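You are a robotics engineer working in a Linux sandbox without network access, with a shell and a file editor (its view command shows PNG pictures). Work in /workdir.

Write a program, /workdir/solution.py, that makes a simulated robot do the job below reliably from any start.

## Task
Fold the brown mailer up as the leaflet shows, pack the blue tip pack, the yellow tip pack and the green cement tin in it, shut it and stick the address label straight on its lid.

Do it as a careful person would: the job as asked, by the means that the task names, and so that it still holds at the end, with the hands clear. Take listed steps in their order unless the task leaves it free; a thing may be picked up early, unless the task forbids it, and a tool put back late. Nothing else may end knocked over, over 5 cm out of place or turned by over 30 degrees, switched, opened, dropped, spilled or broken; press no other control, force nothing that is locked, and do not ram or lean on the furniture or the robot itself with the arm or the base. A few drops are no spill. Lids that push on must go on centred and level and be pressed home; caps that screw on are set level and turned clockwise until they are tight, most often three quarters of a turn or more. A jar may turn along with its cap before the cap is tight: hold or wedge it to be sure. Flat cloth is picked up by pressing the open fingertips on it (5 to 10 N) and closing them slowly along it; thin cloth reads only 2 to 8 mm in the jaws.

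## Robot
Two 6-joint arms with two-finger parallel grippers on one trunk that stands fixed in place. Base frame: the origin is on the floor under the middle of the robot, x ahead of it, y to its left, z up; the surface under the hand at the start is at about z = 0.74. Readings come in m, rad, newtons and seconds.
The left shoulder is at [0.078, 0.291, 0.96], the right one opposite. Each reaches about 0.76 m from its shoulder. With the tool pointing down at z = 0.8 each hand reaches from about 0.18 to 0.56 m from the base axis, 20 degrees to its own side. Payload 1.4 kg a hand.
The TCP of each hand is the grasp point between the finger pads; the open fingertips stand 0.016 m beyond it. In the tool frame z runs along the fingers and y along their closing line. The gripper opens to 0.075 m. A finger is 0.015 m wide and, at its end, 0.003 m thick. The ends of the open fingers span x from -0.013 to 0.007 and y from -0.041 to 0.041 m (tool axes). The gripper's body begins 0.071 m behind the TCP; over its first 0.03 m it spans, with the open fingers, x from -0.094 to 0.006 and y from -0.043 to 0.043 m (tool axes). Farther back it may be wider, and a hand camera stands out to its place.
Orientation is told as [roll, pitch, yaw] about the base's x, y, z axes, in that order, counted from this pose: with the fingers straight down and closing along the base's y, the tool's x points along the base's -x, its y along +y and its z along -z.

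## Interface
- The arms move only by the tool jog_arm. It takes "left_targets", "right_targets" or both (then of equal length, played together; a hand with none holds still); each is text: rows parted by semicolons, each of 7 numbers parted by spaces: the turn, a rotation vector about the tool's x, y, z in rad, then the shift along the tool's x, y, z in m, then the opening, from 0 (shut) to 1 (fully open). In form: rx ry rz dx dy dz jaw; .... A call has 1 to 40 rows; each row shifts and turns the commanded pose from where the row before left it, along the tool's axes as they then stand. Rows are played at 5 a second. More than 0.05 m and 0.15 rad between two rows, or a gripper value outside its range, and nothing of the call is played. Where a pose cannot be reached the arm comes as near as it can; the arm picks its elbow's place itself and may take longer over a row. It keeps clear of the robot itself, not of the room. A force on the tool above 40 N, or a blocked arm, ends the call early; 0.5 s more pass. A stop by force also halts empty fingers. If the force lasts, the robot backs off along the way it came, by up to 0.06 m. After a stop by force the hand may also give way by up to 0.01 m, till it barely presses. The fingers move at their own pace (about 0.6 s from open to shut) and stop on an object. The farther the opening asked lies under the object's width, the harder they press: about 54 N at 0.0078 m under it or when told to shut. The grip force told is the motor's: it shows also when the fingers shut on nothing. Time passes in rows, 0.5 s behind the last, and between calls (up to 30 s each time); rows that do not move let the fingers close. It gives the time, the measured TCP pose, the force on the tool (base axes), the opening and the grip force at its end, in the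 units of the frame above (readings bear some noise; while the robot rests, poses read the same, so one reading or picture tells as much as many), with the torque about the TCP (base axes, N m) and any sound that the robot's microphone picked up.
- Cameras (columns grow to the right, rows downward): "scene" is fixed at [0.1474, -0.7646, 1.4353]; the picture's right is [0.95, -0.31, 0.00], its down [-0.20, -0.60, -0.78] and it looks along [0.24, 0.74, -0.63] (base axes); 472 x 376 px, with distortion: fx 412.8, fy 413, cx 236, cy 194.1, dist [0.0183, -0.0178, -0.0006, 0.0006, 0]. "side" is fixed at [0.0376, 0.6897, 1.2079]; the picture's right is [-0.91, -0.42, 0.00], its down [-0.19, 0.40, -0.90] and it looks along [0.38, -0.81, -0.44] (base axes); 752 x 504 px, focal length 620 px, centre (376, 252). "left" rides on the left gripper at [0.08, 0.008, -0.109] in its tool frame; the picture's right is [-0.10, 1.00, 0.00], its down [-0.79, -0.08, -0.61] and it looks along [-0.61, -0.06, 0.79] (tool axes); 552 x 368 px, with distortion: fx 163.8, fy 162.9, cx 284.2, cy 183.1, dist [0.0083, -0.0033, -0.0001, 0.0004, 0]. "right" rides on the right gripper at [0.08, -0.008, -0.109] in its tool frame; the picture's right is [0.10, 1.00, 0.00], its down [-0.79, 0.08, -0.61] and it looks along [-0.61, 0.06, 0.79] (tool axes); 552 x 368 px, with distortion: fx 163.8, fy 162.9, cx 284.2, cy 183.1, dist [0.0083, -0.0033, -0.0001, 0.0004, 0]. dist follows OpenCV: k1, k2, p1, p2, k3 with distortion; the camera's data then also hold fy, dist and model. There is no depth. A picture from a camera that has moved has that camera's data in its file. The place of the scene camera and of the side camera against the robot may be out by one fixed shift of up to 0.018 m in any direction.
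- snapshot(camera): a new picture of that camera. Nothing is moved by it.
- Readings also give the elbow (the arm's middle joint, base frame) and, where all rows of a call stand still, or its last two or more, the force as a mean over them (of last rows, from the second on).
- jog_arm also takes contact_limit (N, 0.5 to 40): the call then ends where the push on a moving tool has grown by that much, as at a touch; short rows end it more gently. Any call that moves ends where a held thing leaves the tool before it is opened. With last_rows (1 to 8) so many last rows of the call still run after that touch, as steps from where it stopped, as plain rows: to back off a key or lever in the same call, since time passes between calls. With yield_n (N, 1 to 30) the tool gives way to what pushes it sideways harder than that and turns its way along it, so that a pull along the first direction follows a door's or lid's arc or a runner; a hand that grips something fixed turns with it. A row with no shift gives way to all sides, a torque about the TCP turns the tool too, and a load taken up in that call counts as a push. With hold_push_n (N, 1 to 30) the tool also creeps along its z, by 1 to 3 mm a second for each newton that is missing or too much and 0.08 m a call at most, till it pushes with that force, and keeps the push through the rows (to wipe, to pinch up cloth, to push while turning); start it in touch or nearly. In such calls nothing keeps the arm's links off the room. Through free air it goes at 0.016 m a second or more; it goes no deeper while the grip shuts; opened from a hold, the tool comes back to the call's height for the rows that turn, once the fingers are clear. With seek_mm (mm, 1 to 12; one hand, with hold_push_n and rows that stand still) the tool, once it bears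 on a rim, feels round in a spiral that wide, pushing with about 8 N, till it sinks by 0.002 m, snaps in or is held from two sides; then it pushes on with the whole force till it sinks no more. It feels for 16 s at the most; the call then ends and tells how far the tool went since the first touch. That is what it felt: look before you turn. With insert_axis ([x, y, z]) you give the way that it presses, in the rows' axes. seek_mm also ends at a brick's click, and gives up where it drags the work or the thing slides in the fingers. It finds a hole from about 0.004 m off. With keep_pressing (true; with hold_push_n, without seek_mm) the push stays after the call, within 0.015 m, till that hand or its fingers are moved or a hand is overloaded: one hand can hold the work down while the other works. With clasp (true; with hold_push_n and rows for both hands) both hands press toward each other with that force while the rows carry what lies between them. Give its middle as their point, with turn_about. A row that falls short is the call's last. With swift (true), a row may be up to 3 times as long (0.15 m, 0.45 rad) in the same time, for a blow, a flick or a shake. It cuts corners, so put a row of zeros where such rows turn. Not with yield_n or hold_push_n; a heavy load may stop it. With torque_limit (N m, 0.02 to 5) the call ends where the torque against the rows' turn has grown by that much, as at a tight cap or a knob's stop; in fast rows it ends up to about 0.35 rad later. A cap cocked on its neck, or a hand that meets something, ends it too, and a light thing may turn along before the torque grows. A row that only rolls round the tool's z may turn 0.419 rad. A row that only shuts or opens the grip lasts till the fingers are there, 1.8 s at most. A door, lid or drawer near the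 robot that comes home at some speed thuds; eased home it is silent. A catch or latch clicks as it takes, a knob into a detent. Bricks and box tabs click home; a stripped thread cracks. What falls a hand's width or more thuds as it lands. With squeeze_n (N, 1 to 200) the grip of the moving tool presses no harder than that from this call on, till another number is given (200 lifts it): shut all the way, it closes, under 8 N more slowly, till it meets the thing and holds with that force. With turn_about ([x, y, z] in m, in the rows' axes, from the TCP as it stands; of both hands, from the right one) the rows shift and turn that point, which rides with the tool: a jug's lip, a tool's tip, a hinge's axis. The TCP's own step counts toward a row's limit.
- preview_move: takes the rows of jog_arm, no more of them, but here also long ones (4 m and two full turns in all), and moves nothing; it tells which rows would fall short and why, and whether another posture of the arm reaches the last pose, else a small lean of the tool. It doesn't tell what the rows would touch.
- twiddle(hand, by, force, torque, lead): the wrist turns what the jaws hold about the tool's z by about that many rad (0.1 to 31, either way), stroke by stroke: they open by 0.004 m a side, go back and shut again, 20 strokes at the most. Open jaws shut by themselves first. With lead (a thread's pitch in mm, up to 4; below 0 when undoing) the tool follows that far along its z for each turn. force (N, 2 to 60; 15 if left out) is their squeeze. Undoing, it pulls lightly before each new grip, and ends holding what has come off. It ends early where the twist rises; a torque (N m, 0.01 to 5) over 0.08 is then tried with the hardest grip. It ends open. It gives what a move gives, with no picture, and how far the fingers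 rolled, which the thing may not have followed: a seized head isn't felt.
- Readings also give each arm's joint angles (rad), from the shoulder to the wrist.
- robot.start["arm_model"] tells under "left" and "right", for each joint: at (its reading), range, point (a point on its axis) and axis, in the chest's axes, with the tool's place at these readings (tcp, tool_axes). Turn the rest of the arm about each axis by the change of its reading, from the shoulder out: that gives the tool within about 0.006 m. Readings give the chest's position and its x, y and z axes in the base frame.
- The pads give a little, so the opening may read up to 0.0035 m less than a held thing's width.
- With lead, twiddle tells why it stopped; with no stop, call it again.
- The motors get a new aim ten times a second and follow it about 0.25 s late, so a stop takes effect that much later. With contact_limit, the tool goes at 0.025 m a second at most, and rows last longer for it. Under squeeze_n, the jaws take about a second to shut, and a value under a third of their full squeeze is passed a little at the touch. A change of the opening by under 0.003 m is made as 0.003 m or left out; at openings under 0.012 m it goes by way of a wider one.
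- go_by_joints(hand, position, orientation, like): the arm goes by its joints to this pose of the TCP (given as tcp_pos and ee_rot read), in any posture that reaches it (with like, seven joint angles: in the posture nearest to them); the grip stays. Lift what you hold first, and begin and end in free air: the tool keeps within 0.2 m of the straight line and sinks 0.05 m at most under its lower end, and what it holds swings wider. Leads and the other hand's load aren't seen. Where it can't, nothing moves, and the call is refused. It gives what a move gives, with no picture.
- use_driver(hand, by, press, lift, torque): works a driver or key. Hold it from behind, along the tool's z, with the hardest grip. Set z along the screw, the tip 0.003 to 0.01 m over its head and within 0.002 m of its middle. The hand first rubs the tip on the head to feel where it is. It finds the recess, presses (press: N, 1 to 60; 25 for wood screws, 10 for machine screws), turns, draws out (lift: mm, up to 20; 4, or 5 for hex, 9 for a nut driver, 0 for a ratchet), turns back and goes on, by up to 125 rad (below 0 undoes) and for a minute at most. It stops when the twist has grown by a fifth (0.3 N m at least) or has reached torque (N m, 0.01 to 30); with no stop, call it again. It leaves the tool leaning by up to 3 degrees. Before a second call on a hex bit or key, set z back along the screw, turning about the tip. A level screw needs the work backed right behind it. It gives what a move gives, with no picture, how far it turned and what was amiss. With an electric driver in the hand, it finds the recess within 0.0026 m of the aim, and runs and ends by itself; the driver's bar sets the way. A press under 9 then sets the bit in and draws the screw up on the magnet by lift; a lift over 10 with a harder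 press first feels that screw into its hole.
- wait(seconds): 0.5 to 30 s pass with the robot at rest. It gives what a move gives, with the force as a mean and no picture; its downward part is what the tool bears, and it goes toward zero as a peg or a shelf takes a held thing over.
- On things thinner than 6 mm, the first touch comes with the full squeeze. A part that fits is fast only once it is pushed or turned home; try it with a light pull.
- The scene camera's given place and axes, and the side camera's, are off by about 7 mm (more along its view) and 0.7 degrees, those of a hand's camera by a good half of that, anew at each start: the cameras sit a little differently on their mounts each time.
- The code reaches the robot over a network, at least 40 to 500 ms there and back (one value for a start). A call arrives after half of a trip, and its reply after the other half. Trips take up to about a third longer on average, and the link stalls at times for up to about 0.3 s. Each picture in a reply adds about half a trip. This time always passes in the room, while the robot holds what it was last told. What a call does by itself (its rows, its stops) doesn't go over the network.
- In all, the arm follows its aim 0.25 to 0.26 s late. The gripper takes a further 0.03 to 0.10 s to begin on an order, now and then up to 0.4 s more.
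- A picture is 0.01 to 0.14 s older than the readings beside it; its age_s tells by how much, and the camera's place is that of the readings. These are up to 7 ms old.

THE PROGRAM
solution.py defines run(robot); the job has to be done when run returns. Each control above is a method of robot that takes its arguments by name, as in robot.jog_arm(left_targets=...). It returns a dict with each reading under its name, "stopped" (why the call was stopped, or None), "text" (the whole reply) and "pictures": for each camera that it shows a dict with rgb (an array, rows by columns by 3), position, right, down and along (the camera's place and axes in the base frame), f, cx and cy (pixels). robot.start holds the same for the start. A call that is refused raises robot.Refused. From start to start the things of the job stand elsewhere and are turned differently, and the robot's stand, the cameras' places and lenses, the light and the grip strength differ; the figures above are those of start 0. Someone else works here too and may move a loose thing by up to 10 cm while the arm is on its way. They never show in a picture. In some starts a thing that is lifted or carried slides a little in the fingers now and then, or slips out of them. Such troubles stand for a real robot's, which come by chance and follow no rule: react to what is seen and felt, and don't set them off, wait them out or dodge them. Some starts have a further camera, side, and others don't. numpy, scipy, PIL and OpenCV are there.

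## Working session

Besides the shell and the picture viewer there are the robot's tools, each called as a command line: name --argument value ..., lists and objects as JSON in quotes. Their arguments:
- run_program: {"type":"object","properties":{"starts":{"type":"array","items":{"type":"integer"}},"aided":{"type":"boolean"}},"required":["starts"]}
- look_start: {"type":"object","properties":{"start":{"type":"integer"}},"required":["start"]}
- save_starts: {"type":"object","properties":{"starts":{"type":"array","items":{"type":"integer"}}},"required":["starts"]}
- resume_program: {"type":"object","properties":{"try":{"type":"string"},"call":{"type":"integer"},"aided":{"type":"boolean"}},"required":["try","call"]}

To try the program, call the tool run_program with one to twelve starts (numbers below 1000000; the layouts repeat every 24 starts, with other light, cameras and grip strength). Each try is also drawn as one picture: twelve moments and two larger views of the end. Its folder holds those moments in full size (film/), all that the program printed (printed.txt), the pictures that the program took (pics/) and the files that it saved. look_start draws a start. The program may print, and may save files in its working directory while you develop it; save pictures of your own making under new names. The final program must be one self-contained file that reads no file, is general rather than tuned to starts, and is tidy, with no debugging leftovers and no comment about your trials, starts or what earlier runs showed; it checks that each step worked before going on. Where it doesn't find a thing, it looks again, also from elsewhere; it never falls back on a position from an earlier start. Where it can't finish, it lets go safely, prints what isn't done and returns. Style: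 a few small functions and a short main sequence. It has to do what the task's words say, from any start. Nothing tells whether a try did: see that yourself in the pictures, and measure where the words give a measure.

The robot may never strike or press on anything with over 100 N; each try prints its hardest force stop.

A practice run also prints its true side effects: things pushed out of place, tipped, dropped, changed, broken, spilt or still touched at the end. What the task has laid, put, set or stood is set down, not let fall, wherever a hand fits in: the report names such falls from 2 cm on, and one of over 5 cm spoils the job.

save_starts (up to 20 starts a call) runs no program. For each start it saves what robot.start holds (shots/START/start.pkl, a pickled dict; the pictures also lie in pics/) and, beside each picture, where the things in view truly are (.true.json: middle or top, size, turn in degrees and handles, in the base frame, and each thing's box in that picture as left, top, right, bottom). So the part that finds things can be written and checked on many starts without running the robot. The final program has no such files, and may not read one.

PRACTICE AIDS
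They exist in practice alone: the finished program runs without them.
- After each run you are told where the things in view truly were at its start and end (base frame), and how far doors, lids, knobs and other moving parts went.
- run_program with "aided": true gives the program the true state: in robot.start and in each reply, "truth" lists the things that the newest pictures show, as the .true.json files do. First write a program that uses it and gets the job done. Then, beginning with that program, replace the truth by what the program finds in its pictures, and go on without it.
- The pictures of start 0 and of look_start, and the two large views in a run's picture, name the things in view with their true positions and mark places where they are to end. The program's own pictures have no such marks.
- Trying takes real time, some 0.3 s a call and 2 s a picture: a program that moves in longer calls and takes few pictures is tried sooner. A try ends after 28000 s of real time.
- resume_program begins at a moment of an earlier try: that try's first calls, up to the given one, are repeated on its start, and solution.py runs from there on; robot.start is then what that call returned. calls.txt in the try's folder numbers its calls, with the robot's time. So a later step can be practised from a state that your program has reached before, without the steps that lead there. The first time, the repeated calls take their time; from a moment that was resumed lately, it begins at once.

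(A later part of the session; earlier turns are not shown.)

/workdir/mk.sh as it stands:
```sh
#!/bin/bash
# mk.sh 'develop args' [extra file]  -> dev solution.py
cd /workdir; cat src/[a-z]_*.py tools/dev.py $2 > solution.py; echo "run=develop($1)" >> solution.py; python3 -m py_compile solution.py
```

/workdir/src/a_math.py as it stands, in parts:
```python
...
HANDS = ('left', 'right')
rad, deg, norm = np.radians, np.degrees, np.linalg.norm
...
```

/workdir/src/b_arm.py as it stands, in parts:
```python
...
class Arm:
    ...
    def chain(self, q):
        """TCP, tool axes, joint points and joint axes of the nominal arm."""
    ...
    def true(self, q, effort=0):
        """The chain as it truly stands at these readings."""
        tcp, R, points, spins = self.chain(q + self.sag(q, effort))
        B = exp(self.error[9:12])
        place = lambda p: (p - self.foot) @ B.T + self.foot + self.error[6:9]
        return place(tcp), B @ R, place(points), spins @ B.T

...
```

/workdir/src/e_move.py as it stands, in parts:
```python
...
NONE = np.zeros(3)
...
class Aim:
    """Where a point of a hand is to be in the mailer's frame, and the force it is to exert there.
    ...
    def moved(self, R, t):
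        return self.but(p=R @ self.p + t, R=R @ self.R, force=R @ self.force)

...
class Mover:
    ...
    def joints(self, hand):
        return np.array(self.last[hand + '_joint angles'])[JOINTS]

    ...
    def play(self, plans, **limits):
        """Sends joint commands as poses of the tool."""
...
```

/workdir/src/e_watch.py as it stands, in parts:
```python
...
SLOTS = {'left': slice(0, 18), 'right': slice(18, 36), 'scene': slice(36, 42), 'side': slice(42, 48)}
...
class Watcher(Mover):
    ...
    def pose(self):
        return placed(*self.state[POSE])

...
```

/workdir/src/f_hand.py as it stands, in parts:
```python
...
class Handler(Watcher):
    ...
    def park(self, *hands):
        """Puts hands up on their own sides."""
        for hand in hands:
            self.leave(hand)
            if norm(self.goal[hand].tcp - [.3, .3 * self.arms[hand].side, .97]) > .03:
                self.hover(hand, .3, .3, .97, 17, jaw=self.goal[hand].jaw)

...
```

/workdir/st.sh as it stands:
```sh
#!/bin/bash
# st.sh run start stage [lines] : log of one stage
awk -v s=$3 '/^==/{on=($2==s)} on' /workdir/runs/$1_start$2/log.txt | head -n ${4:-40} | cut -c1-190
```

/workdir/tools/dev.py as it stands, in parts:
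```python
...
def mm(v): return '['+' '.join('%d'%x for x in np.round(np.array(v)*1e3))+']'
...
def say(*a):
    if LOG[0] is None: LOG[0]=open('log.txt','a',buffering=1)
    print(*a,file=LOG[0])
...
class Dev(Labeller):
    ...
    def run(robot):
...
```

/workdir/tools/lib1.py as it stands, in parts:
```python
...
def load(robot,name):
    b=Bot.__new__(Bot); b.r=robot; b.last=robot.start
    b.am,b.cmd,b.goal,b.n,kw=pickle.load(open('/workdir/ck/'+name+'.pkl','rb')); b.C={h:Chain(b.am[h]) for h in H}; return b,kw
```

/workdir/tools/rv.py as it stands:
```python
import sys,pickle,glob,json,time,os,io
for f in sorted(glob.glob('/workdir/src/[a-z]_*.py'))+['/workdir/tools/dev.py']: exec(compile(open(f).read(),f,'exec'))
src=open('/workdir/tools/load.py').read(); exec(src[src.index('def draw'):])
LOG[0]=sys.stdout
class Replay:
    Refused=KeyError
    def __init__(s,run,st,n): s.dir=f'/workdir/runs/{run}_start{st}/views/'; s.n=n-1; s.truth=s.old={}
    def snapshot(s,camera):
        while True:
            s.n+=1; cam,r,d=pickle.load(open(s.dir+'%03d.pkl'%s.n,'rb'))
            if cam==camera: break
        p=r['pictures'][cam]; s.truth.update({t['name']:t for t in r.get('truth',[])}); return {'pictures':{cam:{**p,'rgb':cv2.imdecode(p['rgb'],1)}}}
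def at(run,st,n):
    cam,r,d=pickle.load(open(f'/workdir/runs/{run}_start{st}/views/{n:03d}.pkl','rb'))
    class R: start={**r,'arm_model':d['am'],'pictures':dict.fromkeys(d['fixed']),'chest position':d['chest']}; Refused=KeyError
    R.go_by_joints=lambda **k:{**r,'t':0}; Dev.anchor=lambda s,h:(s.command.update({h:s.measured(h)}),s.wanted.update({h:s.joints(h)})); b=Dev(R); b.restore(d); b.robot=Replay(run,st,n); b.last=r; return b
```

resume_program --try "162_start180" --call 255 --aided true

```text
start 180: the program crashed; ended at 454 s after 2 calls; force stops 0; side effects: none; picture: runs/164_start180/film.png
truly, at the start (base frame, m): brown mailer middle [0.434, -0.084, 0.741], turned -81.0 degrees; blue tip pack middle [0.406, 0.233, 0.749], turned 107.0 degrees; brown mailer inside top [0.437, -0.083, 0.743], turned -81.0 degrees; yellow tip pack middle [0.589, 0.238, 0.749], turned 104.0 degrees; green cement tin middle [0.498, 0.234, 0.748], turned -135.0 degrees; address label middle [0.57, -0.384, 0.815], turned -115.0 degrees; brown mailer right front ear middle [0.362, -0.217, 0.741], turned to -0.0 degrees (shut 90.0, open 0.0); brown mailer front wall middle [0.342, -0.098, 0.741], turned to -0.0 degrees (shut 90.0, open 0.0); brown mailer right outer wall middle [0.455, -0.217, 0.741], turned to -0.0 degrees (shut 90.0, open 0.0); brown mailer right wall top middle [0.461, -0.257, 0.741], turned to 0.0 degrees (shut 90.0, open 0.0); brown mailer right inner wall middle [0.467, -0.295, 0.741], turned to 0.0 degrees (shut 90.0, open 0.0); brown mailer right back ear middle [0.543, -0.188, 0.741], turned to 0.0 degrees (shut 90.0, open 0.0); brown mailer back wall middle [0.526, -0.069, 0.741], turned to -0.0 degrees (shut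 90.0, open 0.0); brown mailer left front ear middle [0.324, 0.02, 0.741], turned to -0.0 degrees (shut 90.0, open 0.0); brown mailer left outer wall middle [0.412, 0.049, 0.741], turned to -0.0 degrees (shut 90.0, open 0.0); brown mailer right lid wing middle [0.633, -0.168, 0.741], turned to 0.0 degrees (shut 90.0, open 0.0)
truly, at the end (base frame, m): brown mailer middle [0.415, -0.093, 0.741], turned -88.0 degrees; blue tip pack middle [0.406, 0.233, 0.749], turned 107.0 degrees; brown mailer inside top [0.419, -0.093, 0.743], turned -88.0 degrees; yellow tip pack middle [0.589, 0.238, 0.749], turned 104.0 degrees; green cement tin middle [0.498, 0.234, 0.748], turned -135.0 degrees; address label middle [0.57, -0.384, 0.815], turned -115.0 degrees; brown mailer left back ear middle [0.503, 0.005, 0.767], turned to 91.3 degrees (shut 90.0, open 0.0); brown mailer left outer wall middle [0.41, 0.042, 0.741], turned to -0.0 degrees (shut 90.0, open 0.0); brown mailer left lid wing middle [0.595, 0.027, 0.742], turned to 0.4 degrees (shut 90.0, open 0.0); brown mailer back wall middle [0.508, -0.09, 0.741], turned to -0.0 degrees (shut 90.0, open 0.0); brown mailer left front ear middle [0.361, 0.004, 0.784], turned to 81.6 degrees (shut 90.0, open 0.0); brown mailer left wall top middle [0.409, 0.082, 0.742], turned to 0.2 degrees (shut 90.0, open 0.0); brown mailer lid middle [0.599, -0.087, 0.742], turned to 0.0 degrees (shut 90.0, open 0.0); brown mailer left inner wall middle [0.408, 0.121, 0.742], turned to -0.0 degrees (shut 90.0, open 0.0); brown mailer front wall middle [0.342, -0.095, 0.774], turned to 62.8 degrees (shut 90.0, open 0.0); brown mailer tuck flap middle [0.687, -0.084, 0.742], turned to -0.1 degrees (shut 90.0, open 0.0)
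truly, parts that move: brown mailer right front ear turns from 90 (shut) to 0 (open) degrees: -0 at the start, -0 to 81.6 on the way, 81.6 at the end; brown mailer front wall turns from 90 (shut) to 0 (open) degrees: -0 at the start, -0 to 62.8 on the way, 62.8 at the end; brown mailer right outer wall turns from 90 (shut) to 0 (open) degrees: -0 at the start, -0 to -0 on the way, 0 at the end; brown mailer right wall top turns from 90 (shut) to 0 (open) degrees: 0 at the start, 0 to 0.2 on the way, 0.2 at the end; brown mailer right inner wall turns from 90 (shut) to 0 (open) degrees: 0 at the start, 0 to 0 on the way, 0 at the end; brown mailer right back ear turns from 90 (shut) to 0 (open) degrees: 0 at the start, 0 to 0.4 on the way, 0.4 at the end; brown mailer back wall turns from 90 (shut) to 0 (open) degrees: -0 at the start, -0 to -0 on the way, -0 at the end; brown mailer left front ear turns from 90 (shut) to 0 (open) degrees: -0 at the start, -0 to 81.6 on the way, 81.6 at the end
Traceback (most recent call last):
  File "solution.py", line 2453, in run
    if todo: bot.attempt=0; bot.stage=bot.skip-1; exec(todo,globals(),{'b':bot}); raise Done
                                                  ~~~~^^^^^^^^^^^^^^^^^^^^^^^^^^
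  File "<string>", line 9, in <module>
  File "<string>", line 5, in go
NameError: name 'arm' is not defined. Did you mean: 'Arm'?
```

```bash
cd /workdir && cut -c1-220 runs/164_start180/log.txt
```

```text
cut: runs/164_start180/log.txt: No such file or directory
```

```bash
cd /workdir && cat > /tmp/todo.txt <<'E'
b.park('right')
arm=b.arms['right']
for k in .8,1.,1.1,1.15,1.2,1.25,1.3,1.35,1.4,1.:
    q=np.array([-.1,.6,1.,k,1.45,.2])
    p,R=arm.true(q)[:2]; a=Aim(p,R,.03,point=NONE).moved(b.pose[0].T,-b.pose[0].T@b.pose[1])
    b.play({'right':(list(np.linspace(b.wanted['right'],q,8)[1:]),[.03]*7,q,a)})
    say(q,b.joints('right'),b.last['right_wrist_force'],b.last['right_ft_torque'],b.last['right_tcp_pos'])
E
python3 - <<'E'
import subprocess
t=open('/tmp/todo.txt').read()
subprocess.run(['/workdir/mk.sh',"source='162',stage=7,noside=1,todo=%r"%t])
E
```

```text
(no output)
```

resume_program --try "162_start180" --call 255 --aided true

```text
start 180: the program ran to its end; ended at 476 s after 12 calls; force stops 0; side effects: none; picture: runs/165_start180/film.png
truly, at the start (base frame, m): brown mailer middle [0.434, -0.084, 0.741], turned -81.0 degrees; blue tip pack middle [0.406, 0.233, 0.749], turned 107.0 degrees; brown mailer inside top [0.437, -0.083, 0.743], turned -81.0 degrees; yellow tip pack middle [0.589, 0.238, 0.749], turned 104.0 degrees; green cement tin middle [0.498, 0.234, 0.748], turned -135.0 degrees; address label middle [0.57, -0.384, 0.815], turned -115.0 degrees; brown mailer right front ear middle [0.362, -0.217, 0.741], turned to -0.0 degrees (shut 90.0, open 0.0); brown mailer front wall middle [0.342, -0.098, 0.741], turned to -0.0 degrees (shut 90.0, open 0.0); brown mailer right outer wall middle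 [0.455, -0.217, 0.741], turned to -0.0 degrees (shut 90.0, open 0.0); brown mailer right wall top middle [0.461, -0.257, 0.741], turned to 0.0 degrees (shut 90.0, open 0.0); brown mailer right inner wall middle [0.467, -0.295, 0.741], turned to 0.0 degrees (shut 90.0, open 0.0); brown mailer right back ear middle [0.543, -0.188, 0.741], turned to 0.0 degrees (shut 90.0, open 0.0); brown mailer back wall middle [0.526, -0.069, 0.741], turned to -0.0 degrees (shut 90.0, open 0.0); brown mailer left front ear middle [0.324, 0.02, 0.741], turned to -0.0 degrees (shut 90.0, open 0.0); brown mailer left outer wall middle [0.412, 0.049, 0.741], turned to -0.0 degrees (shut 90.0, open 0.0); brown mailer right lid wing middle [0.633, -0.168, 0.741], turned to 0.0 degrees (shut 90.0, open 0.0)
truly, at the end (base frame, m): brown mailer middle [0.415, -0.093, 0.741], turned -88.0 degrees; blue tip pack middle [0.406, 0.233, 0.749], turned 107.0 degrees; brown mailer inside top [0.419, -0.093, 0.743], turned -88.0 degrees; yellow tip pack middle [0.589, 0.238, 0.749], turned 104.0 degrees; green cement tin middle [0.498, 0.234, 0.748], turned -135.0 degrees; address label middle [0.57, -0.384, 0.815], turned -115.0 degrees; brown mailer left back ear middle [0.503, 0.005, 0.767], turned to 91.3 degrees (shut 90.0, open 0.0); brown mailer left outer wall middle [0.41, 0.042, 0.741], turned to -0.0 degrees (shut 90.0, open 0.0); brown mailer left lid wing middle [0.595, 0.027, 0.742], turned to 0.4 degrees (shut 90.0, open 0.0); brown mailer back wall middle [0.508, -0.09, 0.741], turned to -0.0 degrees (shut 90.0, open 0.0); brown mailer left front ear middle [0.361, 0.004, 0.784], turned to 81.6 degrees (shut 90.0, open 0.0); brown mailer left wall top middle [0.409, 0.082, 0.742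], turned to 0.2 degrees (shut 90.0, open 0.0); brown mailer lid middle [0.599, -0.087, 0.742], turned to 0.0 degrees (shut 90.0, open 0.0); brown mailer left inner wall middle [0.408, 0.121, 0.742], turned to -0.0 degrees (shut 90.0, open 0.0); brown mailer front wall middle [0.342, -0.095, 0.774], turned to 62.8 degrees (shut 90.0, open 0.0); label feeder middle [0.594, -0.395, 0.777], turned -115.0 degrees
truly, parts that move: brown mailer right front ear turns from 90 (shut) to 0 (open) degrees: -0 at the start, -0 to 81.6 on the way, 81.6 at the end; brown mailer front wall turns from 90 (shut) to 0 (open) degrees: -0 at the start, -0 to 62.8 on the way, 62.8 at the end; brown mailer right outer wall turns from 90 (shut) to 0 (open) degrees: -0 at the start, -0 to -0 on the way, 0 at the end; brown mailer right wall top turns from 90 (shut) to 0 (open) degrees: 0 at the start, 0 to 0.2 on the way, 0.2 at the end; brown mailer right inner wall turns from 90 (shut) to 0 (open) degrees: 0 at the start, 0 to 0 on the way, 0 at the end; brown mailer right back ear turns from 90 (shut) to 0 (open) degrees: 0 at the start, 0 to 0.4 on the way, 0.4 at the end; brown mailer back wall turns from 90 (shut) to 0 (open) degrees: -0 at the start, -0 to -0 on the way, -0 at the end; brown mailer left front ear turns from 90 (shut) to 0 (open) degrees: -0 at the start, -0 to 81.6 on the way, 81.6 at the end
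```

```bash
cd /workdir && cut -c1-220 runs/165_start180/log.txt
```

```text
[-0.1   0.6   1.    0.8   1.45  0.2 ] [-0.1   0.61  1.    0.79  1.45  0.19] [-10.1, 1.8, -4.7] [-0.01, -0.1, 0.01] [0.6079, -0.3251, 1.0256]
[-0.1   0.6   1.    1.    1.45  0.2 ] [-0.1   0.6   1.    0.99  1.45  0.2 ] [9.2, -0.8, 3.7] [-0.05, 0.08, -0.06] [0.5628, -0.3221, 1.0018]
[-0.1   0.6   1.    1.1   1.45  0.2 ] [-0.1   0.61  1.    1.09  1.45  0.2 ] [5.2, -0.9, 2.5] [0.0, 0.03, 0.03] [0.5417, -0.3194, 0.9944]
[-0.1   0.6   1.    1.15  1.45  0.2 ] [-0.1   0.6   1.01  1.13  1.45  0.2 ] [-2.7, 1.1, -1.7] [0.01, -0.03, 0.07] [0.5287, -0.3172, 0.9904]
[-0.1   0.6   1.    1.2   1.45  0.2 ] [-0.1   0.6   1.    1.19  1.45  0.2 ] [5.4, -0.8, 1.7] [0.01, -0.01, 0.02] [0.5168, -0.3165, 0.9907]
[-0.1   0.6   1.    1.25  1.45  0.2 ] [-0.1   0.6   1.01  1.24  1.45  0.2 ] [-11.3, 2.3, -4.7] [-0.04, -0.07, -0.09] [0.5043, -0.3166, 0.9879]
[-0.1   0.6   1.    1.3   1.45  0.2 ] [-0.1   0.6   1.01  1.29  1.45  0.2 ] [-3.6, -0.2, -2.0] [0.01, -0.09, -0.01] [0.4925, -0.3142, 0.9857]
[-0.1   0.6   1.    1.35  1.45  0.2 ] [-0.1   0.6   1.01  1.3   1.45  0.2 ] [-8.6, 1.3, -4.4] [0.01, -0.29, -0.02] [0.4899, -0.313, 0.9857]
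[-0.1   0.6   1.    1.4   1.45  0.2 ] [-0.1   0.6   1.01  1.3   1.45  0.2 ] [-7.9, 2.0, -5.1] [-0.11, -0.59, -0.11] [0.4887, -0.3152, 0.9846]
[-0.1   0.6   1.    1.    1.45  0.2 ] [-0.1   0.6   1.02  0.99  1.45  0.2 ] [-4.3, -0.3, -1.5] [0.01, 0.1, -0.03] [0.5603, -0.3207, 1.0005]
STOP 267
```

```bash
cd /workdir && cat > /tmp/a.py <<'E'
import glob,pickle,re,numpy as np,sys
exec(open('/workdir/tools/rv.py').read())
for d in sorted(glob.glob('/workdir/runs/162_start*')+glob.glob('/workdir/runs/139_start*')+glob.glob('/workdir/runs/152_start*')+glob.glob('/workdir/runs/157_start*'),key=lambda d:int(d.split('start')[1])%24):
    try: s=pickle.load(open(d+'/ck1.pkl','rb'))
    except Exception: continue
    st=s['state']; print(int(d.split('start')[1])%24,d[14:],'off',mm(s['off'][:2]),*[(round(deg(st[SLOTS[h]][3]),1).item(),mm(st[SLOTS[h]][6:9]-np.r_[s['off'][:2],0])) for h in HANDS])
E
python3 /tmp/a.py
```

```text
0 152_start120 off [8 -3] (-3.7, '[-16 2 1]') (0.7, '[2 4 -2]')
1 152_start121 off [-6 -2] (2.2, '[11 1 -1]') (3.7, '[16 3 -3]')
2 152_start122 off [-8 -1] (1.9, '[10 2 -2]') (0.1, '[-1 1 0]')
2 157_start146 off [-7 -1] (2.0, '[9 2 -1]') (0.2, '[0 0 -1]')
3 152_start123 off [-2 -2] (-2.0, '[-7 2 0]') (1.9, '[8 4 -3]')
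4 152_start124 off [0 -3] (-0.9, '[-3 2 -1]') (-1.2, '[-5 4 -1]')
5 152_start125 off [-13 1] (2.4, '[10 -1 -1]') (3.9, '[16 -2 -3]')
6 139_start102 off [-2 0] (0.4, '[2 4 -1]') (1.1, '[3 -2 -1]')
6 157_start150 off [2 1] (0.5, '[4 2 -1]') (1.2, '[6 -3 -1]')
7 139_start103 off [-2 -4] (-2.0, '[-8 6 1]') (0.7, '[3 3 -1]')
7 157_start151 off [4 -4] (-1.9, '[-6 6 1]') (0.8, '[4 3 -1]')
8 139_start104 off [1 3] (-2.2, '[-9 -5 1]') (0.6, '[3 -1 -1]')
8 157_start152 off [4 2] (-2.2, '[-9 -5 1]') (0.6, '[2 1 -1]')
9 139_start105 off [-9 0] (3.7, '[18 1 -2]') (1.4, '[6 -1 0]')
9 157_start153 off [-7 0] (3.7, '[17 1 -3]') (1.5, '[6 -1 -1]')
10 139_start106 off [-2 4] (1.3, '[3 -4 -2]') (-1.3, '[-4 -4 0]')
10 157_start154 off [4 4] (1.3, '[4 -4 -1]') (-1.3, '[-3 -4 0]')
11 139_start107 off [-5 -2] (2.9, '[14 2 -3]') (1.2, '[5 1 -1]')
12 162_start180 off [-17 4] (1.7, '[10 -2 -1]') (9.6, '[42 -7 -7]')
12 139_start108 off [-18 5] (1.7, '[9 -3 -2]') (9.5, '[42 -8 -6]')
12 157_start156 off [-16 4] (1.8, '[8 -2 -1]') (9.6, '[41 -7 -8]')
13 162_start181 off [-6 0] (2.3, '[13 -1 -1]') (0.3, '[2 0 -1]')
13 139_start109 off [-4 1] (2.3, '[12 -2 -2]') (0.2, '[3 -1 -1]')
13 157_start157 off [-4 1] (2.3, '[13 -1 -1]') (0.3, '[2 1 0]')
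14 162_start182 off [2 3] (-1.4, '[-7 -3 -1]') (0.5, '[4 -3 -1]')
14 139_start110 off [-2 3] (-1.6, '[-8 -4 0]') (0.5, '[5 -4 -1]')
14 157_start158 off [-2 3] (-1.5, '[-8 -3 0]') (0.5, '[5 -4 -1]')
15 162_start183 off [-4 2] (3.5, '[14 -4 -2]') (-1.5, '[-6 1 0]')
15 139_start111 off [1 2] (3.6, '[14 -6 -3]') (-1.4, '[-4 1 0]')
15 157_start159 off [-1 2] (3.6, '[15 -6 -3]') (-1.4, '[-5 1 0]')
16 162_start184 off [1 0] (1.9, '[10 0 -2]') (-2.3, '[-8 2 0]')
16 139_start112 off [1 0] (1.9, '[10 0 -2]') (-2.3, '[-9 2 1]')
17 162_start185 off [8 1] (0.1, '[1 0 0]') (-4.9, '[-19 -1 1]')
17 139_start113 off [7 1] (0.2, '[1 0 0]') (-4.8, '[-19 -1 2]')
18 162_start186 off [-7 -4] (3.7, '[19 6 -3]') (1.7, '[7 2 -2]')
18 152_start114 off [-5 -4] (3.9, '[18 6 -4]') (1.6, '[6 2 -2]')
19 162_start187 off [-5 2] (2.3, '[10 1 -2]') (-0.3, '[-2 -5 -1]')
19 152_start115 off [-2 3] (2.1, '[9 -1 -1]') (-0.2, '[0 -6 -2]')
20 162_start188 off [2 0] (0.4, '[1 -1 -2]') (-2.0, '[-9 0 0]')
20 152_start116 off [3 0] (0.3, '[1 -1 -1]') (-2.0, '[-8 0 0]')
20 157_start164 off [-2 0] (0.2, '[1 -1 0]') (-2.1, '[-9 0 0]')
21 162_start189 off [1 -4] (-1.3, '[-4 2 0]') (1.0, '[2 5 -1]')
21 152_start117 off [-3 -3] (-1.4, '[-3 4 1]') (0.8, '[1 5 -2]')
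22 162_start190 off [3 -1] (-1.5, '[-4 0 1]') (-0.7, '[-3 3 -2]')
22 152_start118 off [4 -1] (-1.6, '[-5 0 1]') (-0.8, '[-2 2 -2]')
22 157_start166 off [0 -1] (-1.4, '[-5 0 0]') (-0.8, '[-4 2 -2]')
23 162_start191 off [-5 3] (-0.7, '[-5 -5 0]') (2.9, '[13 -1 -2]')
23 152_start119 off [-4 3] (-0.7, '[-5 -5 0]') (3.0, '[15 0 -2]')
```

```bash
cd /workdir && grep -m2 "look" runs/162_start180/log.txt; cat > /tmp/todo.txt <<'E'
b.park('right')
arm=b.arms['right']
for q1,q2,q4,q5 in (.5,1.3,1.45,.2),(.6,1.,1.45,.2),(.6,1.,1.1,1.),(.7,.85,1.45,.2),(.75,.7,1.45,.2),(1.,.7,1.45,.2),(.8,.6,1.45,.2):
  for k in .9,1.42,.9:
    q=np.array([-.1,q1,q2,k,q4,q5])
    p,R=arm.true(q)[:2]; a=Aim(p,R,.03,point=NONE).moved(b.pose[0].T,-b.pose[0].T@b.pose[1])
    try: b.play({'right':(list(np.linspace(b.wanted['right'],q,8)[1:]),[.03]*7,q,a)})
    except Failed as e: say('failed')
    if k>1: say(q,b.joints('right'),b.last['right_wrist_force'],b.last['right_ft_torque'],b.last['right_tcp_pos'],b.last['right_joint angles'][2])
E
python3 - <<'E'
import subprocess
t=open('/tmp/todo.txt').read()
subprocess.run(['/workdir/mk.sh',"source='162',stage=7,noside=1,todo=%r"%t])
E
```

```text
  look 40 lrsll q0.98 n3779 [417 -80] -81.1 err[0 0] 0.0 
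  look 50 l q0.99 n149 [417 -80] -81.2 err[0 -1] -0.1 
```

resume_program --try "162_start180" --call 255 --aided true

```text
start 180: the program ran to its end; ended at 503 s after 25 calls; force stops 1, the hardest at 40 N; side effects: none; picture: runs/166_start180/film.png
truly, at the start (base frame, m): brown mailer middle [0.434, -0.084, 0.741], turned -81.0 degrees; blue tip pack middle [0.406, 0.233, 0.749], turned 107.0 degrees; brown mailer inside top [0.437, -0.083, 0.743], turned -81.0 degrees; yellow tip pack middle [0.589, 0.238, 0.749], turned 104.0 degrees; green cement tin middle [0.498, 0.234, 0.748], turned -135.0 degrees; address label middle [0.57, -0.384, 0.815], turned -115.0 degrees; brown mailer right front ear middle [0.362, -0.217, 0.741], turned to -0.0 degrees (shut 90.0, open 0.0); brown mailer front wall middle [0.342, -0.098, 0.741], turned to -0.0 degrees (shut 90.0, open 0.0); brown mailer right outer wall middle [0.455, -0.217, 0.741], turned to -0.0 degrees (shut 90.0, open 0.0); brown mailer right wall top middle [0.461, -0.257, 0.741], turned to 0.0 degrees (shut 90.0, open 0.0); brown mailer right inner wall middle [0.467, -0.295, 0.741], turned to 0.0 degrees (shut 90.0, open 0.0); brown mailer right back ear middle [0.543, -0.188, 0.741], turned to 0.0 degrees (shut 90.0, open 0.0); brown mailer back wall middle [0.526, -0.069, 0.741], turned to -0.0 degrees (shut 90.0, open 0.0); brown mailer left front ear middle [0.324, 0.02, 0.741], turned to -0.0 degrees (shut 90.0, open 0.0); brown mailer left outer wall middle [0.412, 0.049, 0.741], turned to -0.0 degrees (shut 90.0, open 0.0); brown mailer right lid wing middle [0.633, -0.168, 0.741], turned to 0.0 degrees (shut 90.0, open 0.0)
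truly, at the end (base frame, m): brown mailer middle [0.415, -0.093, 0.741], turned -88.0 degrees; blue tip pack middle [0.406, 0.233, 0.749], turned 107.0 degrees; brown mailer inside top [0.419, -0.093, 0.743], turned -88.0 degrees; yellow tip pack middle [0.589, 0.238, 0.749], turned 104.0 degrees; green cement tin middle [0.498, 0.234, 0.748], turned -135.0 degrees; address label middle [0.57, -0.384, 0.815], turned -115.0 degrees; brown mailer left back ear middle [0.503, 0.005, 0.767], turned to 91.3 degrees (shut 90.0, open 0.0); brown mailer left outer wall middle [0.41, 0.042, 0.741], turned to -0.0 degrees (shut 90.0, open 0.0); brown mailer left lid wing middle [0.595, 0.027, 0.742], turned to 0.4 degrees (shut 90.0, open 0.0); brown mailer back wall middle [0.508, -0.09, 0.741], turned to -0.0 degrees (shut 90.0, open 0.0); brown mailer left front ear middle [0.361, 0.004, 0.784], turned to 81.6 degrees (shut 90.0, open 0.0); brown mailer left wall top middle [0.409, 0.082, 0.742], turned to 0.2 degrees (shut 90.0, open 0.0); brown mailer lid middle [0.599, -0.087, 0.742], turned to 0.0 degrees (shut 90.0, open 0.0); brown mailer left inner wall middle [0.408, 0.121, 0.742], turned to -0.0 degrees (shut 90.0, open 0.0); brown mailer front wall middle [0.342, -0.095, 0.774], turned to 62.8 degrees (shut 90.0, open 0.0); label feeder middle [0.594, -0.395, 0.777], turned -115.0 degrees
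truly, parts that move: brown mailer right front ear turns from 90 (shut) to 0 (open) degrees: -0 at the start, -0 to 81.6 on the way, 81.6 at the end; brown mailer front wall turns from 90 (shut) to 0 (open) degrees: -0 at the start, -0 to 62.8 on the way, 62.8 at the end; brown mailer right outer wall turns from 90 (shut) to 0 (open) degrees: -0 at the start, -0 to -0 on the way, 0 at the end; brown mailer right wall top turns from 90 (shut) to 0 (open) degrees: 0 at the start, 0 to 0.2 on the way, 0.2 at the end; brown mailer right inner wall turns from 90 (shut) to 0 (open) degrees: 0 at the start, 0 to 0 on the way, 0 at the end; brown mailer right back ear turns from 90 (shut) to 0 (open) degrees: 0 at the start, 0 to 0.4 on the way, 0.4 at the end; brown mailer back wall turns from 90 (shut) to 0 (open) degrees: -0 at the start, -0 to -0 on the way, -0 at the end; brown mailer left front ear turns from 90 (shut) to 0 (open) degrees: -0 at the start, -0 to 81.6 on the way, 81.6 at the end
```

```bash
cd /workdir && cut -c1-220 runs/166_start180/log.txt
```

```text
[-0.1   0.5   1.3   1.42  1.45  0.2 ] [-0.1   0.51  1.3   1.34  1.45  0.2 ] [8.4, -1.3, 1.2] [-0.07, -0.42, 0.01] [0.4182, -0.3081, 0.9545] 0.0
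[-0.1   0.6   1.    1.42  1.45  0.2 ] [-0.1   0.6   1.01  1.3   1.45  0.2 ] [-5.1, 1.1, -4.4] [-0.09, -0.74, 0.03] [0.4901, -0.3133, 0.9881] 0.0
[-0.1   0.6   1.    1.42  1.1   1.  ] [-0.1   0.6   1.01  1.3   1.1   1.  ] [4.1, 0.1, -0.1] [-0.08, -0.64, 0.01] [0.5086, -0.2353, 1.0214] 0.0
[-0.1   0.7   0.85  1.42  1.45  0.2 ] [-0.1   0.69  0.89  1.26  1.45  0.2 ] [-14.7, 1.2, -8.9] [-0.07, -0.94, -0.02] [0.5245, -0.3169, 0.9827] 0.0
[-0.1   0.75  0.7   1.42  1.45  0.2 ] [-0.1   0.76  0.69  1.19  1.45  0.2 ] [-1.0, 0.6, -5.6] [-0.11, -1.36, -0.02] [0.5752, -0.3231, 1.0113] 0.0
[-0.1   1.    0.7   1.42  1.45  0.2 ] [-0.1   0.99  0.7   1.13  1.45  0.2 ] [-4.6, 0.6, -6.5] [-0.14, -1.76, 0.06] [0.5848, -0.3226, 0.8926] 0.0
  NOTE 277 stopped in row 7 (right hand): the force on the tool passed its limit at 40 N (the readings are from after the stop); the commanded pose is now the measured one
  anchor 278 left [0 0 0] 1.0
  anchor 279 right [-2 -2 1] 2.0
failed
[-0.1   0.8   0.6   1.42  1.45  0.2 ] [-0.1   0.83  0.62  1.08  1.45  0.2 ] [10.3, -1.1, 3.1] [0.0, -0.1, 0.05] [0.6124, -0.3249, 1.0084] 0.0
STOP 280
```

```bash
cd /workdir && cat > /tmp/a.py <<'E'
exec(open('/workdir/tools/rv.py').read())
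b=at('163',180,277); arm=b.arms['right']
for q in [[-0.1,0.51,1.3,1.34,1.45,0.2],[-0.1,0.6,1.01,1.3,1.45,0.2],[-0.1,0.6,1.01,1.3,1.1,1.],[-0.1,0.69,0.89,1.26,1.45,0.2],[-0.1,0.76,0.69,1.19,1.45,0.2],[-0.1,0.99,0.7,1.13,1.45,0.2],[-0.1,0.83,0.62,1.08,1.45,0.2],[.02,1.09,.94,1.18,1.2,-.08],[0.25,1.24,0.67,1.03,1.49,0.23]]:
    q=np.array(q); p,R=arm.true(q)[:2]; print(q,arm.joints(p,R),arm.joints(p-np.r_[b.off[:2],0],R), mm(p-np.r_[b.off[:2],0]-arm.chain(q)[0]))
E
python3 /tmp/a.py
```

```text
[-0.1   0.51  1.3   1.34  1.45  0.2 ] [-0.1   0.62  1.16  1.54  1.41  0.17] [-0.11  0.71  1.01  1.6   1.41  0.17] [2 2 3]
[-0.1   0.6   1.01  1.3   1.45  0.2 ] [-0.1   0.74  0.81  1.54  1.41  0.17] [-0.11  0.89  0.55  1.66  1.41  0.17] [-1 3 -7]
[-0.1   0.6   1.01  1.3   1.1   1.  ] [-0.1   0.74  0.82  1.54  1.06  0.97] [-0.11  0.89  0.55  1.66  1.06  0.97] [5 1 -7]
[-0.1   0.69  0.89  1.26  1.45  0.2 ] [-0.1   0.86  0.63  1.54  1.41  0.17] [-0.11  1.07  0.2   1.72  1.41  0.17] [-1 3 -10]
[-0.1   0.76  0.69  1.19  1.45  0.2 ] [-0.1   1.02  0.21  1.56  1.41  0.17] [-0.11  1.04  0.09  1.55  1.41  0.17] [0 2 -19]
[-0.1   0.99  0.7   1.13  1.45  0.2 ] [-0.1   1.25  0.18  1.51  1.41  0.17] [-0.11  1.26  0.05  1.51  1.41  0.17] [-1 2 -12]
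[-0.1   0.83  0.62  1.08  1.45  0.2 ] [-0.1   1.06  0.17  1.42  1.41  0.17] [-0.11  1.07  0.05  1.4   1.41  0.17] [1 2 -24]
[ 0.02  1.09  0.94  1.18  1.2  -0.08] [ 0.01  1.29  0.58  1.52  1.16 -0.11] [ 0.    1.46  0.16  1.69  1.17 -0.12] [4 -4 5]
[0.25 1.24 0.67 1.03 1.49 0.23] [0.23 1.48 0.15 1.41 1.45 0.18] [0.22 1.48 0.02 1.41 1.45 0.17] [-2 -14 -7]
```

```bash
cd /workdir && cat src/g_place.py; ./st.sh 162 183 3 30 | cut -c1-200; grep -A12 '^== 4' runs/157_start159/log.txt | cut -c1-200;  grep -A12 '^== 4' runs/139_start111/log.txt | cut -c1-200
```

```text
# ---------------------------------------------------------------- making room

MIDWAY = np.array([.395, -.01, -90])
FLOOR = np.array([(u, v, 0) for u, v in product((-.04, 0, .04), np.arange(-.05, .28, .04))])
FINGER_ROOM = [('front', (.17, -.09, 0)), ('front', (.13, -.135, 0))] + [
    (f'{side} {name}', (s * u, v, z)) for side, s in SIDES.items() for name, u, v, z in
    [('outer', .275, -.015, 0), ('outer', .275, .015, 0), ('back ear', .173, .09, 0), ('back ear', .215, .095, .06), ('wing', .23, 0, .07)]]
HANDLES = [(0, 'outer', .135, 0), (0, 'back ear', .118, .09), (0, 'front ear', .118, -.09), (.2, 'base', .07, 0), (.25, 'back', .07, .09)]


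def leaning(tilt, yaw=0):
    """Tool axes with the jaws level and the fingers pointing down and ahead."""
    return turn(Z, yaw) @ turn(U, tilt) @ axes(-Z, -V)


def slanting(yaw, pitch, flip):
    """Tool axes with one finger above the other, pointing ahead and down; flip tells the camera's side."""
    return turn(Z, yaw) @ turn(U, -pitch) @ axes(V, U * flip)


def laid_at(places, points):
    """Points of the mailer when it lies at some places."""
    return np.concatenate([points @ R.T + t for R, t in starmap(placed, places)])


def lack(room, need):
    return max(1 - room / need, 0)


class Placer(Handler):
    def handles(self, name, goal, square):
        """Ways to slide an item to a place: with two fingertips on its top or, if it is too far for that, with one."""
        (centre, yaw), (R, t) = self.place_of(name), self.pose
        out, start, end = (p * [1, 1, 0] for p in (centre - (self.arms['left'].foot - t) @ R, centre, (goal - t) @ R))
        heading, spin = deg(np.arctan2(-out[0], out[1])), (-yaw % 180 - 90) * (square and name != TIN)
        top, pull = Z * SIZES[name][2] - .008 * unit(out), 2 * unit(end - start) - 5 * Z
        stations = [(k, start + (end - start) * k) for k in np.linspace(0, 1, int(norm(end - start) / .02) + 3)]
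        for tilt, swing, share in product((-10, 5, 20, 35), (-30, -15, 0, 15, 30), (1, .5, 0)):
            yield abs(tilt) / 300 + abs(swing) / 200 + (1 - share) * abs(spin) / 200, [
                Aim(p + top, leaning(tilt - k * square * max(tilt - 25, 0), heading + swing + k * share * spin), .022, pull, HEEL)
                for k, p in stations]
        top += Z * CARD - .004 * unit(out)
        for pitch, swing, flip in product((20, 28, 36), (-15, 0, 15), (-1, 1)):
            turns = [slanting(heading + swing, np.interp(norm(p - start), [0, max(norm(end - start), .25)], [pitch, 60]), flip) for _, p in stations]
            yield .4 + abs(swing) / 200 - pitch / 300, [Aim(p + top, R, .05, pull, finger=-np.sign(R[2, 1])) for (_, p), R in zip(stations, turns)]

    def best_handle(self, name, goal, square=False):
        """The best of these ways, or None if the hand cannot reach."""
        with suppress(Failed):
            return self.rank('left', list(self.handles(name, goal, square)), [{}], [name, 'leaflet'], least=-.06, keep=1)[0]

    def shift(self, name, goal, square=False):
        """Slides an item to a place; with square, it is turned to lie fore and aft."""
        best = self.best_handle(name, goal, square)
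        if not best:
            raise Failed(f'the {name} is out of reach')
        self.trace('pair', best, best)
        self.approach('left', list(self.handles(name, goal, square))[best.index][1][0].by(Z * .045), look=False)
        self.sight('left', name, closely=False)
        start, *way = list(self.handles(name, goal, square))[best.index][1]
        self.move(left=[start.by(Z * h, force=NONE) for h in (.008, .004, .001)] + [start.but(force=-5 * Z), start, *way], step=.015, push=3)
        self.leave('left')
        self.things[name] = self.things[name].moved(*goal[:2], self.things[name].yaw)
        self.locate(name)

    def carried_to(self, aim, place):
        """Aims that ride with the mailer from where it lies to a place."""
        R, t = self.pose
        return [aim.moved(R.T @ T, (s - t) @ R) for T, s in starmap(placed, np.linspace(self.state[POSE], place, 4))]

    def slide(self, place):
        """Drags the mailer to a place with the fingertips of both hands on its lid if it is shut, else on its flat parts."""
        flat, options = [name for name, (R, _) in fold(self.angles).items() if R[2, 2] > .997], {}
        for hand, s in SIDES.items():
            if 'lid' in self.locked:
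                stands = self.stands(hand, [(0, (s * .072, v)) for v in (-.025, 0, .025)], height=LID)
            else:
                stands = self.stands(hand, [(cost, (s * u, v)) for cost, name, u, v in HANDLES if name in flat or f'{hand} {name}' in flat])
            options[hand] = [(cost, self.carried_to(aim.but(force=-7 * Z), place)[::3]) for cost, (aim,) in stands]
        chosen = self.pair(*(self.rank(hand, options[hand], [{}], ['lid'], keep=60) for hand in HANDS))
        aims = {hand: options[hand][k][1][0] for hand, k in zip(HANDS, chosen)}
        for hand in HANDS:
            self.touch_down(hand, aims[hand], push=3)
        ways = {hand: self.carried_to(aim, place) for hand, aim in aims.items()}
        self.move(step=.01, push=3, **{hand: [b.but(force=b.force + 3 * unit(b.p - a.p)) for a, b in zip(way, way[1:])] + way[-1:]
                                       for hand, way in ways.items()})
        self.move(**{hand: way[-1].by((way[-1].p - self.felt(hand).p) * [1, 1, 0]) for hand, way in ways.items()})
        self.state[POSE] = place
        for hand in HANDS:
            self.leave(hand)
        self.unsettle(.006, 2)
        self.look(*HANDS, 'scene')

    def holds(self, hand):
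        """Grips on a finished side wall or, before there is one, on an ear that stands on the flat back wall; each with its cost."""
        if not self.locked:
            return [(tilt / 250, Aim([SIDES[hand] * .095, .092, .028], leaning(tilt), force=-1.5 * Z)) for tilt in range(10, 31, 5)]
        return [(abs(tilt - 29) / 100 + 5 * abs(v + .01), Aim([SIDES[hand] * .095, v, .05], leaning(tilt)))
                for v, tilt in product((-.01, -.03), (29, 22, 15)) if hand + ' outer' in self.locked]

    def tow(self, place):
        """Draws the mailer to a place with one hand, if it can with the one that is ahead."""
        ways = []
        for hand in filter(self.holds, HANDS):
            options = [(cost + .3 * ((self.state[POSE][1] > place[1]) != (hand == 'left')), [grip.by(-grip.R[:, 2] * .055, jaw=.03), grip])
                       for cost, grip in self.holds(hand)]
            with suppress(Failed):
                best = self.rank(hand, options, [{}], [*flap(hand + ' outer'), hand + ' front ear', hand + ' back ear'], 1, -.06)[0]
                ways.append((best.cost - best.grade, hand, options[best.index][1][1]))
        if not ways:
            raise Failed('neither hand can get at the mailer')
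        _, hand, grip = min(ways)
        self.park(OTHER[hand])
        self.pinch(hand, grip, high=.016)
        self.move(**{hand: self.carried_to(grip, place)}, step=.01)
        self.state[POSE] = place
        self.let_go(hand, back=.08)
        self.unsettle(.006, 2)
        self.look(hand, 'scene')

    def bring(self, place):
        """Moves the mailer toward a place, by at most a moderate turn."""
        way = place - self.state[POSE]
        standing = 'lid' not in self.locked and min(self.angles['left outer'], self.angles['right outer']) > 20
        (self.tow if standing else self.slide)(self.state[POSE] + way / np.ceil(abs(way[2]) / 32 + .01))

    def shape(self):
        """Points all over the mailer as it is folded now, and points where the fingers will still need room."""
        solid = Solid((np.eye(3), NONE), self.angles)
        rim = apply(solid.turns[RIM_PANEL], RIM_POINT) + solid.shifts[RIM_PANEL]
        floor = FLOOR[FLOOR[:, 1] < (1 if self.angles['back'] < 30 else .05)]
        return np.vstack([rim[::2], floor]), np.array([point for name, point in FINGER_ROOM if self.angles[name] < 30])

    def crowding(self, places, sheet, fingers):
        """What it costs to move the mailer through some places and to work on it at the last one; also the items in the way."""
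        points = np.vstack([laid_at(places, sheet), laid_at(places[-1:], fingers)])
        room, feeder = {name: self.things[name].gaps(points).min() for name in ITEMS}, self.blocks()['feeder'].gaps(points)
        blocking = [name for name in ITEMS if room[name] < .003 and name not in self.stuck]
        cost = sum(.3 if name in blocking else .04 * lack(room[name], .015) + 40 * max(-room[name], 0) for name in ITEMS)
        cost += lack(feeder.min(), .01) + .5 * lack(feeder[-len(fingers):].min(), .045)
        cost += 20 * (max(points[:, 0].max() - self.depth, 0) + max(self.edge - .03 - points[:, 0].min(), 0))
        return cost, blocking

    def plan(self, fuss, sheet, fingers):
        """Chooses the working place, and the places on the way there. Gives also the items that have to make way."""
        def awkward(home):
            room = laid_at([home], fingers)
            return (fuss * abs(home - MIDWAY) @ [1, 1, .005]
                    + 50 * (max(self.edge - room[:, 0].min(), 0) + max(room[:, 1].max() - self.brink, 0)))

        def swept(path):
            return np.vstack([np.linspace(a, b, 8) for a, b in zip([here, *path], path)])
        here, crowding = self.state[POSE].copy(), partial(self.crowding, sheet=sheet, fingers=fingers)
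        homes = np.array(list(product(np.arange(.395, .466, .01), np.arange(-.12, .111, .01), range(-100, -79, 5))))
        homes = sorted(homes, key=lambda home: awkward(home) + crowding([home])[0])[:12]
        detours = list(product((-.03, 0, .03), (-.06, -.03, 0, .03), (-10, 0, 10)))
        paths = [path for home in homes for path in [[home]] + [[(here + home) / 2 + detour, home] for detour in detours]]
        path = min(paths, key=lambda path: awkward(path[-1]) + crowding(swept(path))[0] + .04 * len(path)
                   + .5 * separation(np.array([here, *path[:-1]]), np.array(path)).sum())
        return path, swept(path), crowding(swept(path))[1]

    def refuges(self, name, needed, near, square=False):
        """The places near another one to which an item can be slid, clear of some points; the best comes first."""
        def cost(goal):
            way = [item.moved(*p) for p in np.linspace([*item.centre[:2], yaw], [*goal[:2], 0 if square else yaw], 6)[1:]]
            corners = way[-1].corners()
            return (norm(goal - near) + lack(way[-1].gaps(needed).min(), .015) + .3 * lack(way[-1].gaps(others).min(), .025)
                    + lack(min(block.gaps(np.vstack([lying, others])).min() for block in way) + .01, .012)
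                    + 50 * (max(self.sill - corners[:, 0].min(), 0) + max(corners[:, 1].max() - self.brink, 0) + max(goal[0] - self.depth, 0)))
        item, lying = self.things[name], laid_at([self.state[POSE]], self.shape()[0])
        yaw = (item.yaw + 90) % 180 - 90
        others = np.vstack([thing.corners() for other, thing in self.things.items() if other != name])
        goals = near + [(dx, dy, 0) for dx, dy in product(np.arange(-.15, .151, .015), repeat=2)]
        costs = np.array([cost(goal) for goal in goals])
        return list(goals[costs.argsort()][:(costs < .7).sum()])

    def survey(self):
        """Finds the things, and notes how far the table and the free room are known to reach."""
        sheet = laid_at([self.state[POSE]], self.shape()[0])
        self.edge = sheet[:, 0].min() - .03 * self.attempt
        for name in (LABEL, *ITEMS):
            self.locate(name)
        points = np.vstack([sheet, *(self.things[name].corners() for name in ITEMS)])
        self.edge, self.brink = points[:, 0].min() - .002, points[:, 1].max() + .02
        self.sill = max(self.edge, min(points[len(sheet):, 0].min(), self.state[POSE][0] - .11))    # The blank may overhang the table.
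        self.depth = max(self.depth, sheet[:, 0].max())

    def lay_out(self, fuss=2.5):
        """Slides the mailer to a working place where both hands get at it, and the items out of its way.
        The more fuss, the more trouble is taken for the very best place."""
        self.stuck, self.fuss, (sheet, fingers) = set(), fuss, self.shape()
        for _ in range(10):
            path, places, blocking = self.plan(fuss, sheet, fingers)
            self.trace('plan', np.round(path, 3), blocking)
            self.home, needed = path[-1], np.vstack([laid_at(places[::-2], sheet), laid_at(path[-1:], fingers)])
            goals = self.refuges(blocking[0], needed, self.things[blocking[0]].centre)[:8] if blocking else []
            goals = [goal for goal in goals if self.best_handle(blocking[0], goal)]
            if goals and norm(goals[0] - self.things[blocking[0]].centre) > .005:
                self.shift(blocking[0], goals[0])
            elif blocking:
                self.stuck.add(blocking[0])
            elif separation(self.state[POSE], self.home) > .012:
                self.bring(path[0])
            else:
                return
        raise Failed('there is no room for the mailer')

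    def settle(self, play=.025):
        """Brings the mailer back if it is off its working place; after a mishap, the items are looked for again."""
        if self.locked:
            for _ in range(4):
                if separation(self.state[POSE], self.home) > play:
                    self.bring(self.home)
        elif self.attempt or separation(self.state[POSE], self.home) > play:
            for name in ITEMS:
                self.locate(name)
            if separation(self.state[POSE], self.home) > play or self.crowding([self.state[POSE]], *self.shape())[1]:
                self.lay_out(self.fuss)
== 3 lay_out call 48 t 67.4
  plan 0.395,-0.010,-80
  pair 2 2 0.36 [30 117 1000 78] 0.32 [30 201 1000 54] [57]
  look 50 l q0.96 n156 [406 -34] -72.8 err[0 0] 0.1 
  look 53 r q1.00 n93 [406 -32] -72.8 err[0 1] 0.1 
  look 61 lrs q0.96 n465 [398 -15] -78.4 err[0 2] 0.5 
  plan 0.395,-0.010,-80
== 4 stand_front call 79 t 159.0
  pair 0 57 0.67 [26 56 57 35] 1.00 [26 148 147 56] [41]
  look 82 l q0.97 n128 [397 5] -79.8 err[-1 -1] 0.3 
  look 85 r q0.97 n143 [398 5] -79.8 err[1 -1] 0.2 
  floor 86 r [153 -84 2] d[0 -1 2] F[0 0 -4] w45.3 | [398 4 741] -80 tilt0 
  seated 88 r [145 -82 2] d[-2 1 1] F[-6 0 -11] w45.7 | [398 4 741] -80 tilt0 
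  pried 90 r [125 -82 44] d[-2 1 -1] F[-5 0 -4] w45.7 | [398 4 741] -80 tilt0 rfe52
  look 95 lrs q0.97 n423 [397 5] -79.6 err[0 -1] 0.4 rfe25(24)
  pair 3 235 0.00 [30 64 40 1] 1.01 [26 147 17 57] [130]
  look 97 r q0.85 n134 [397 8] -79.6 err[0 2] 0.4 
  pinch 99 r [114 -96 32] d[1 -1 1] F[-1 0 -1] w2.1 | [398 4 741] -80 tilt0 rfe58
  swung 101 r [115 -130 49] d[1 -1 1] F[0 0 3] w2.1 | [398 4 741] -80 tilt0 FR36 rfe58
  look 107 lrs q0.97 n470 [397 6] -79.7 err[-1 0] 0.3 FR16(16) rfe32(32)
== 4 stand_front call 79 t 130.7
  pair 0 17 0.74 [26 59 57 34] 0.94 [26 127 142 66] [46]
  look 82 l q0.97 n125 [396 4] -79.8 err[0 -1] 0.1 
  look 85 r q0.97 n139 [398 5] -79.8 err[2 0] 0.0 
  floor 86 r [154 -87 1] d[1 -4 1] F[0 0 -3] w45.4 
  seated 87 r [146 -86 1] d[-1 -3 1] F[-6 0 -11] w46.0 
  pried 88 r [134 -86 36] d[-1 -3 -1] F[-6 0 -2] w45.9 
  look 92 lrs q0.98 n420 [397 5] -79.7 err[1 0] 0.2 rfe16(16)
  pair 7 41 0.50 [20 23 41 38] 0.76 [21 123 26 65] [47]
  look 95 l q0.99 n166 [397 6] -79.5 err[1 1] 0.3 
  look 98 r q0.95 n123 [397 6] -79.6 err[1 1] 0.3 
  floor 99 r [126 -135 2] d[0 -3 2] F[1 4 -8] w30.3 
  wedged 100 r [110 -125 2] d[5 -2 -1] F[-4 4 0] w30.7 
```

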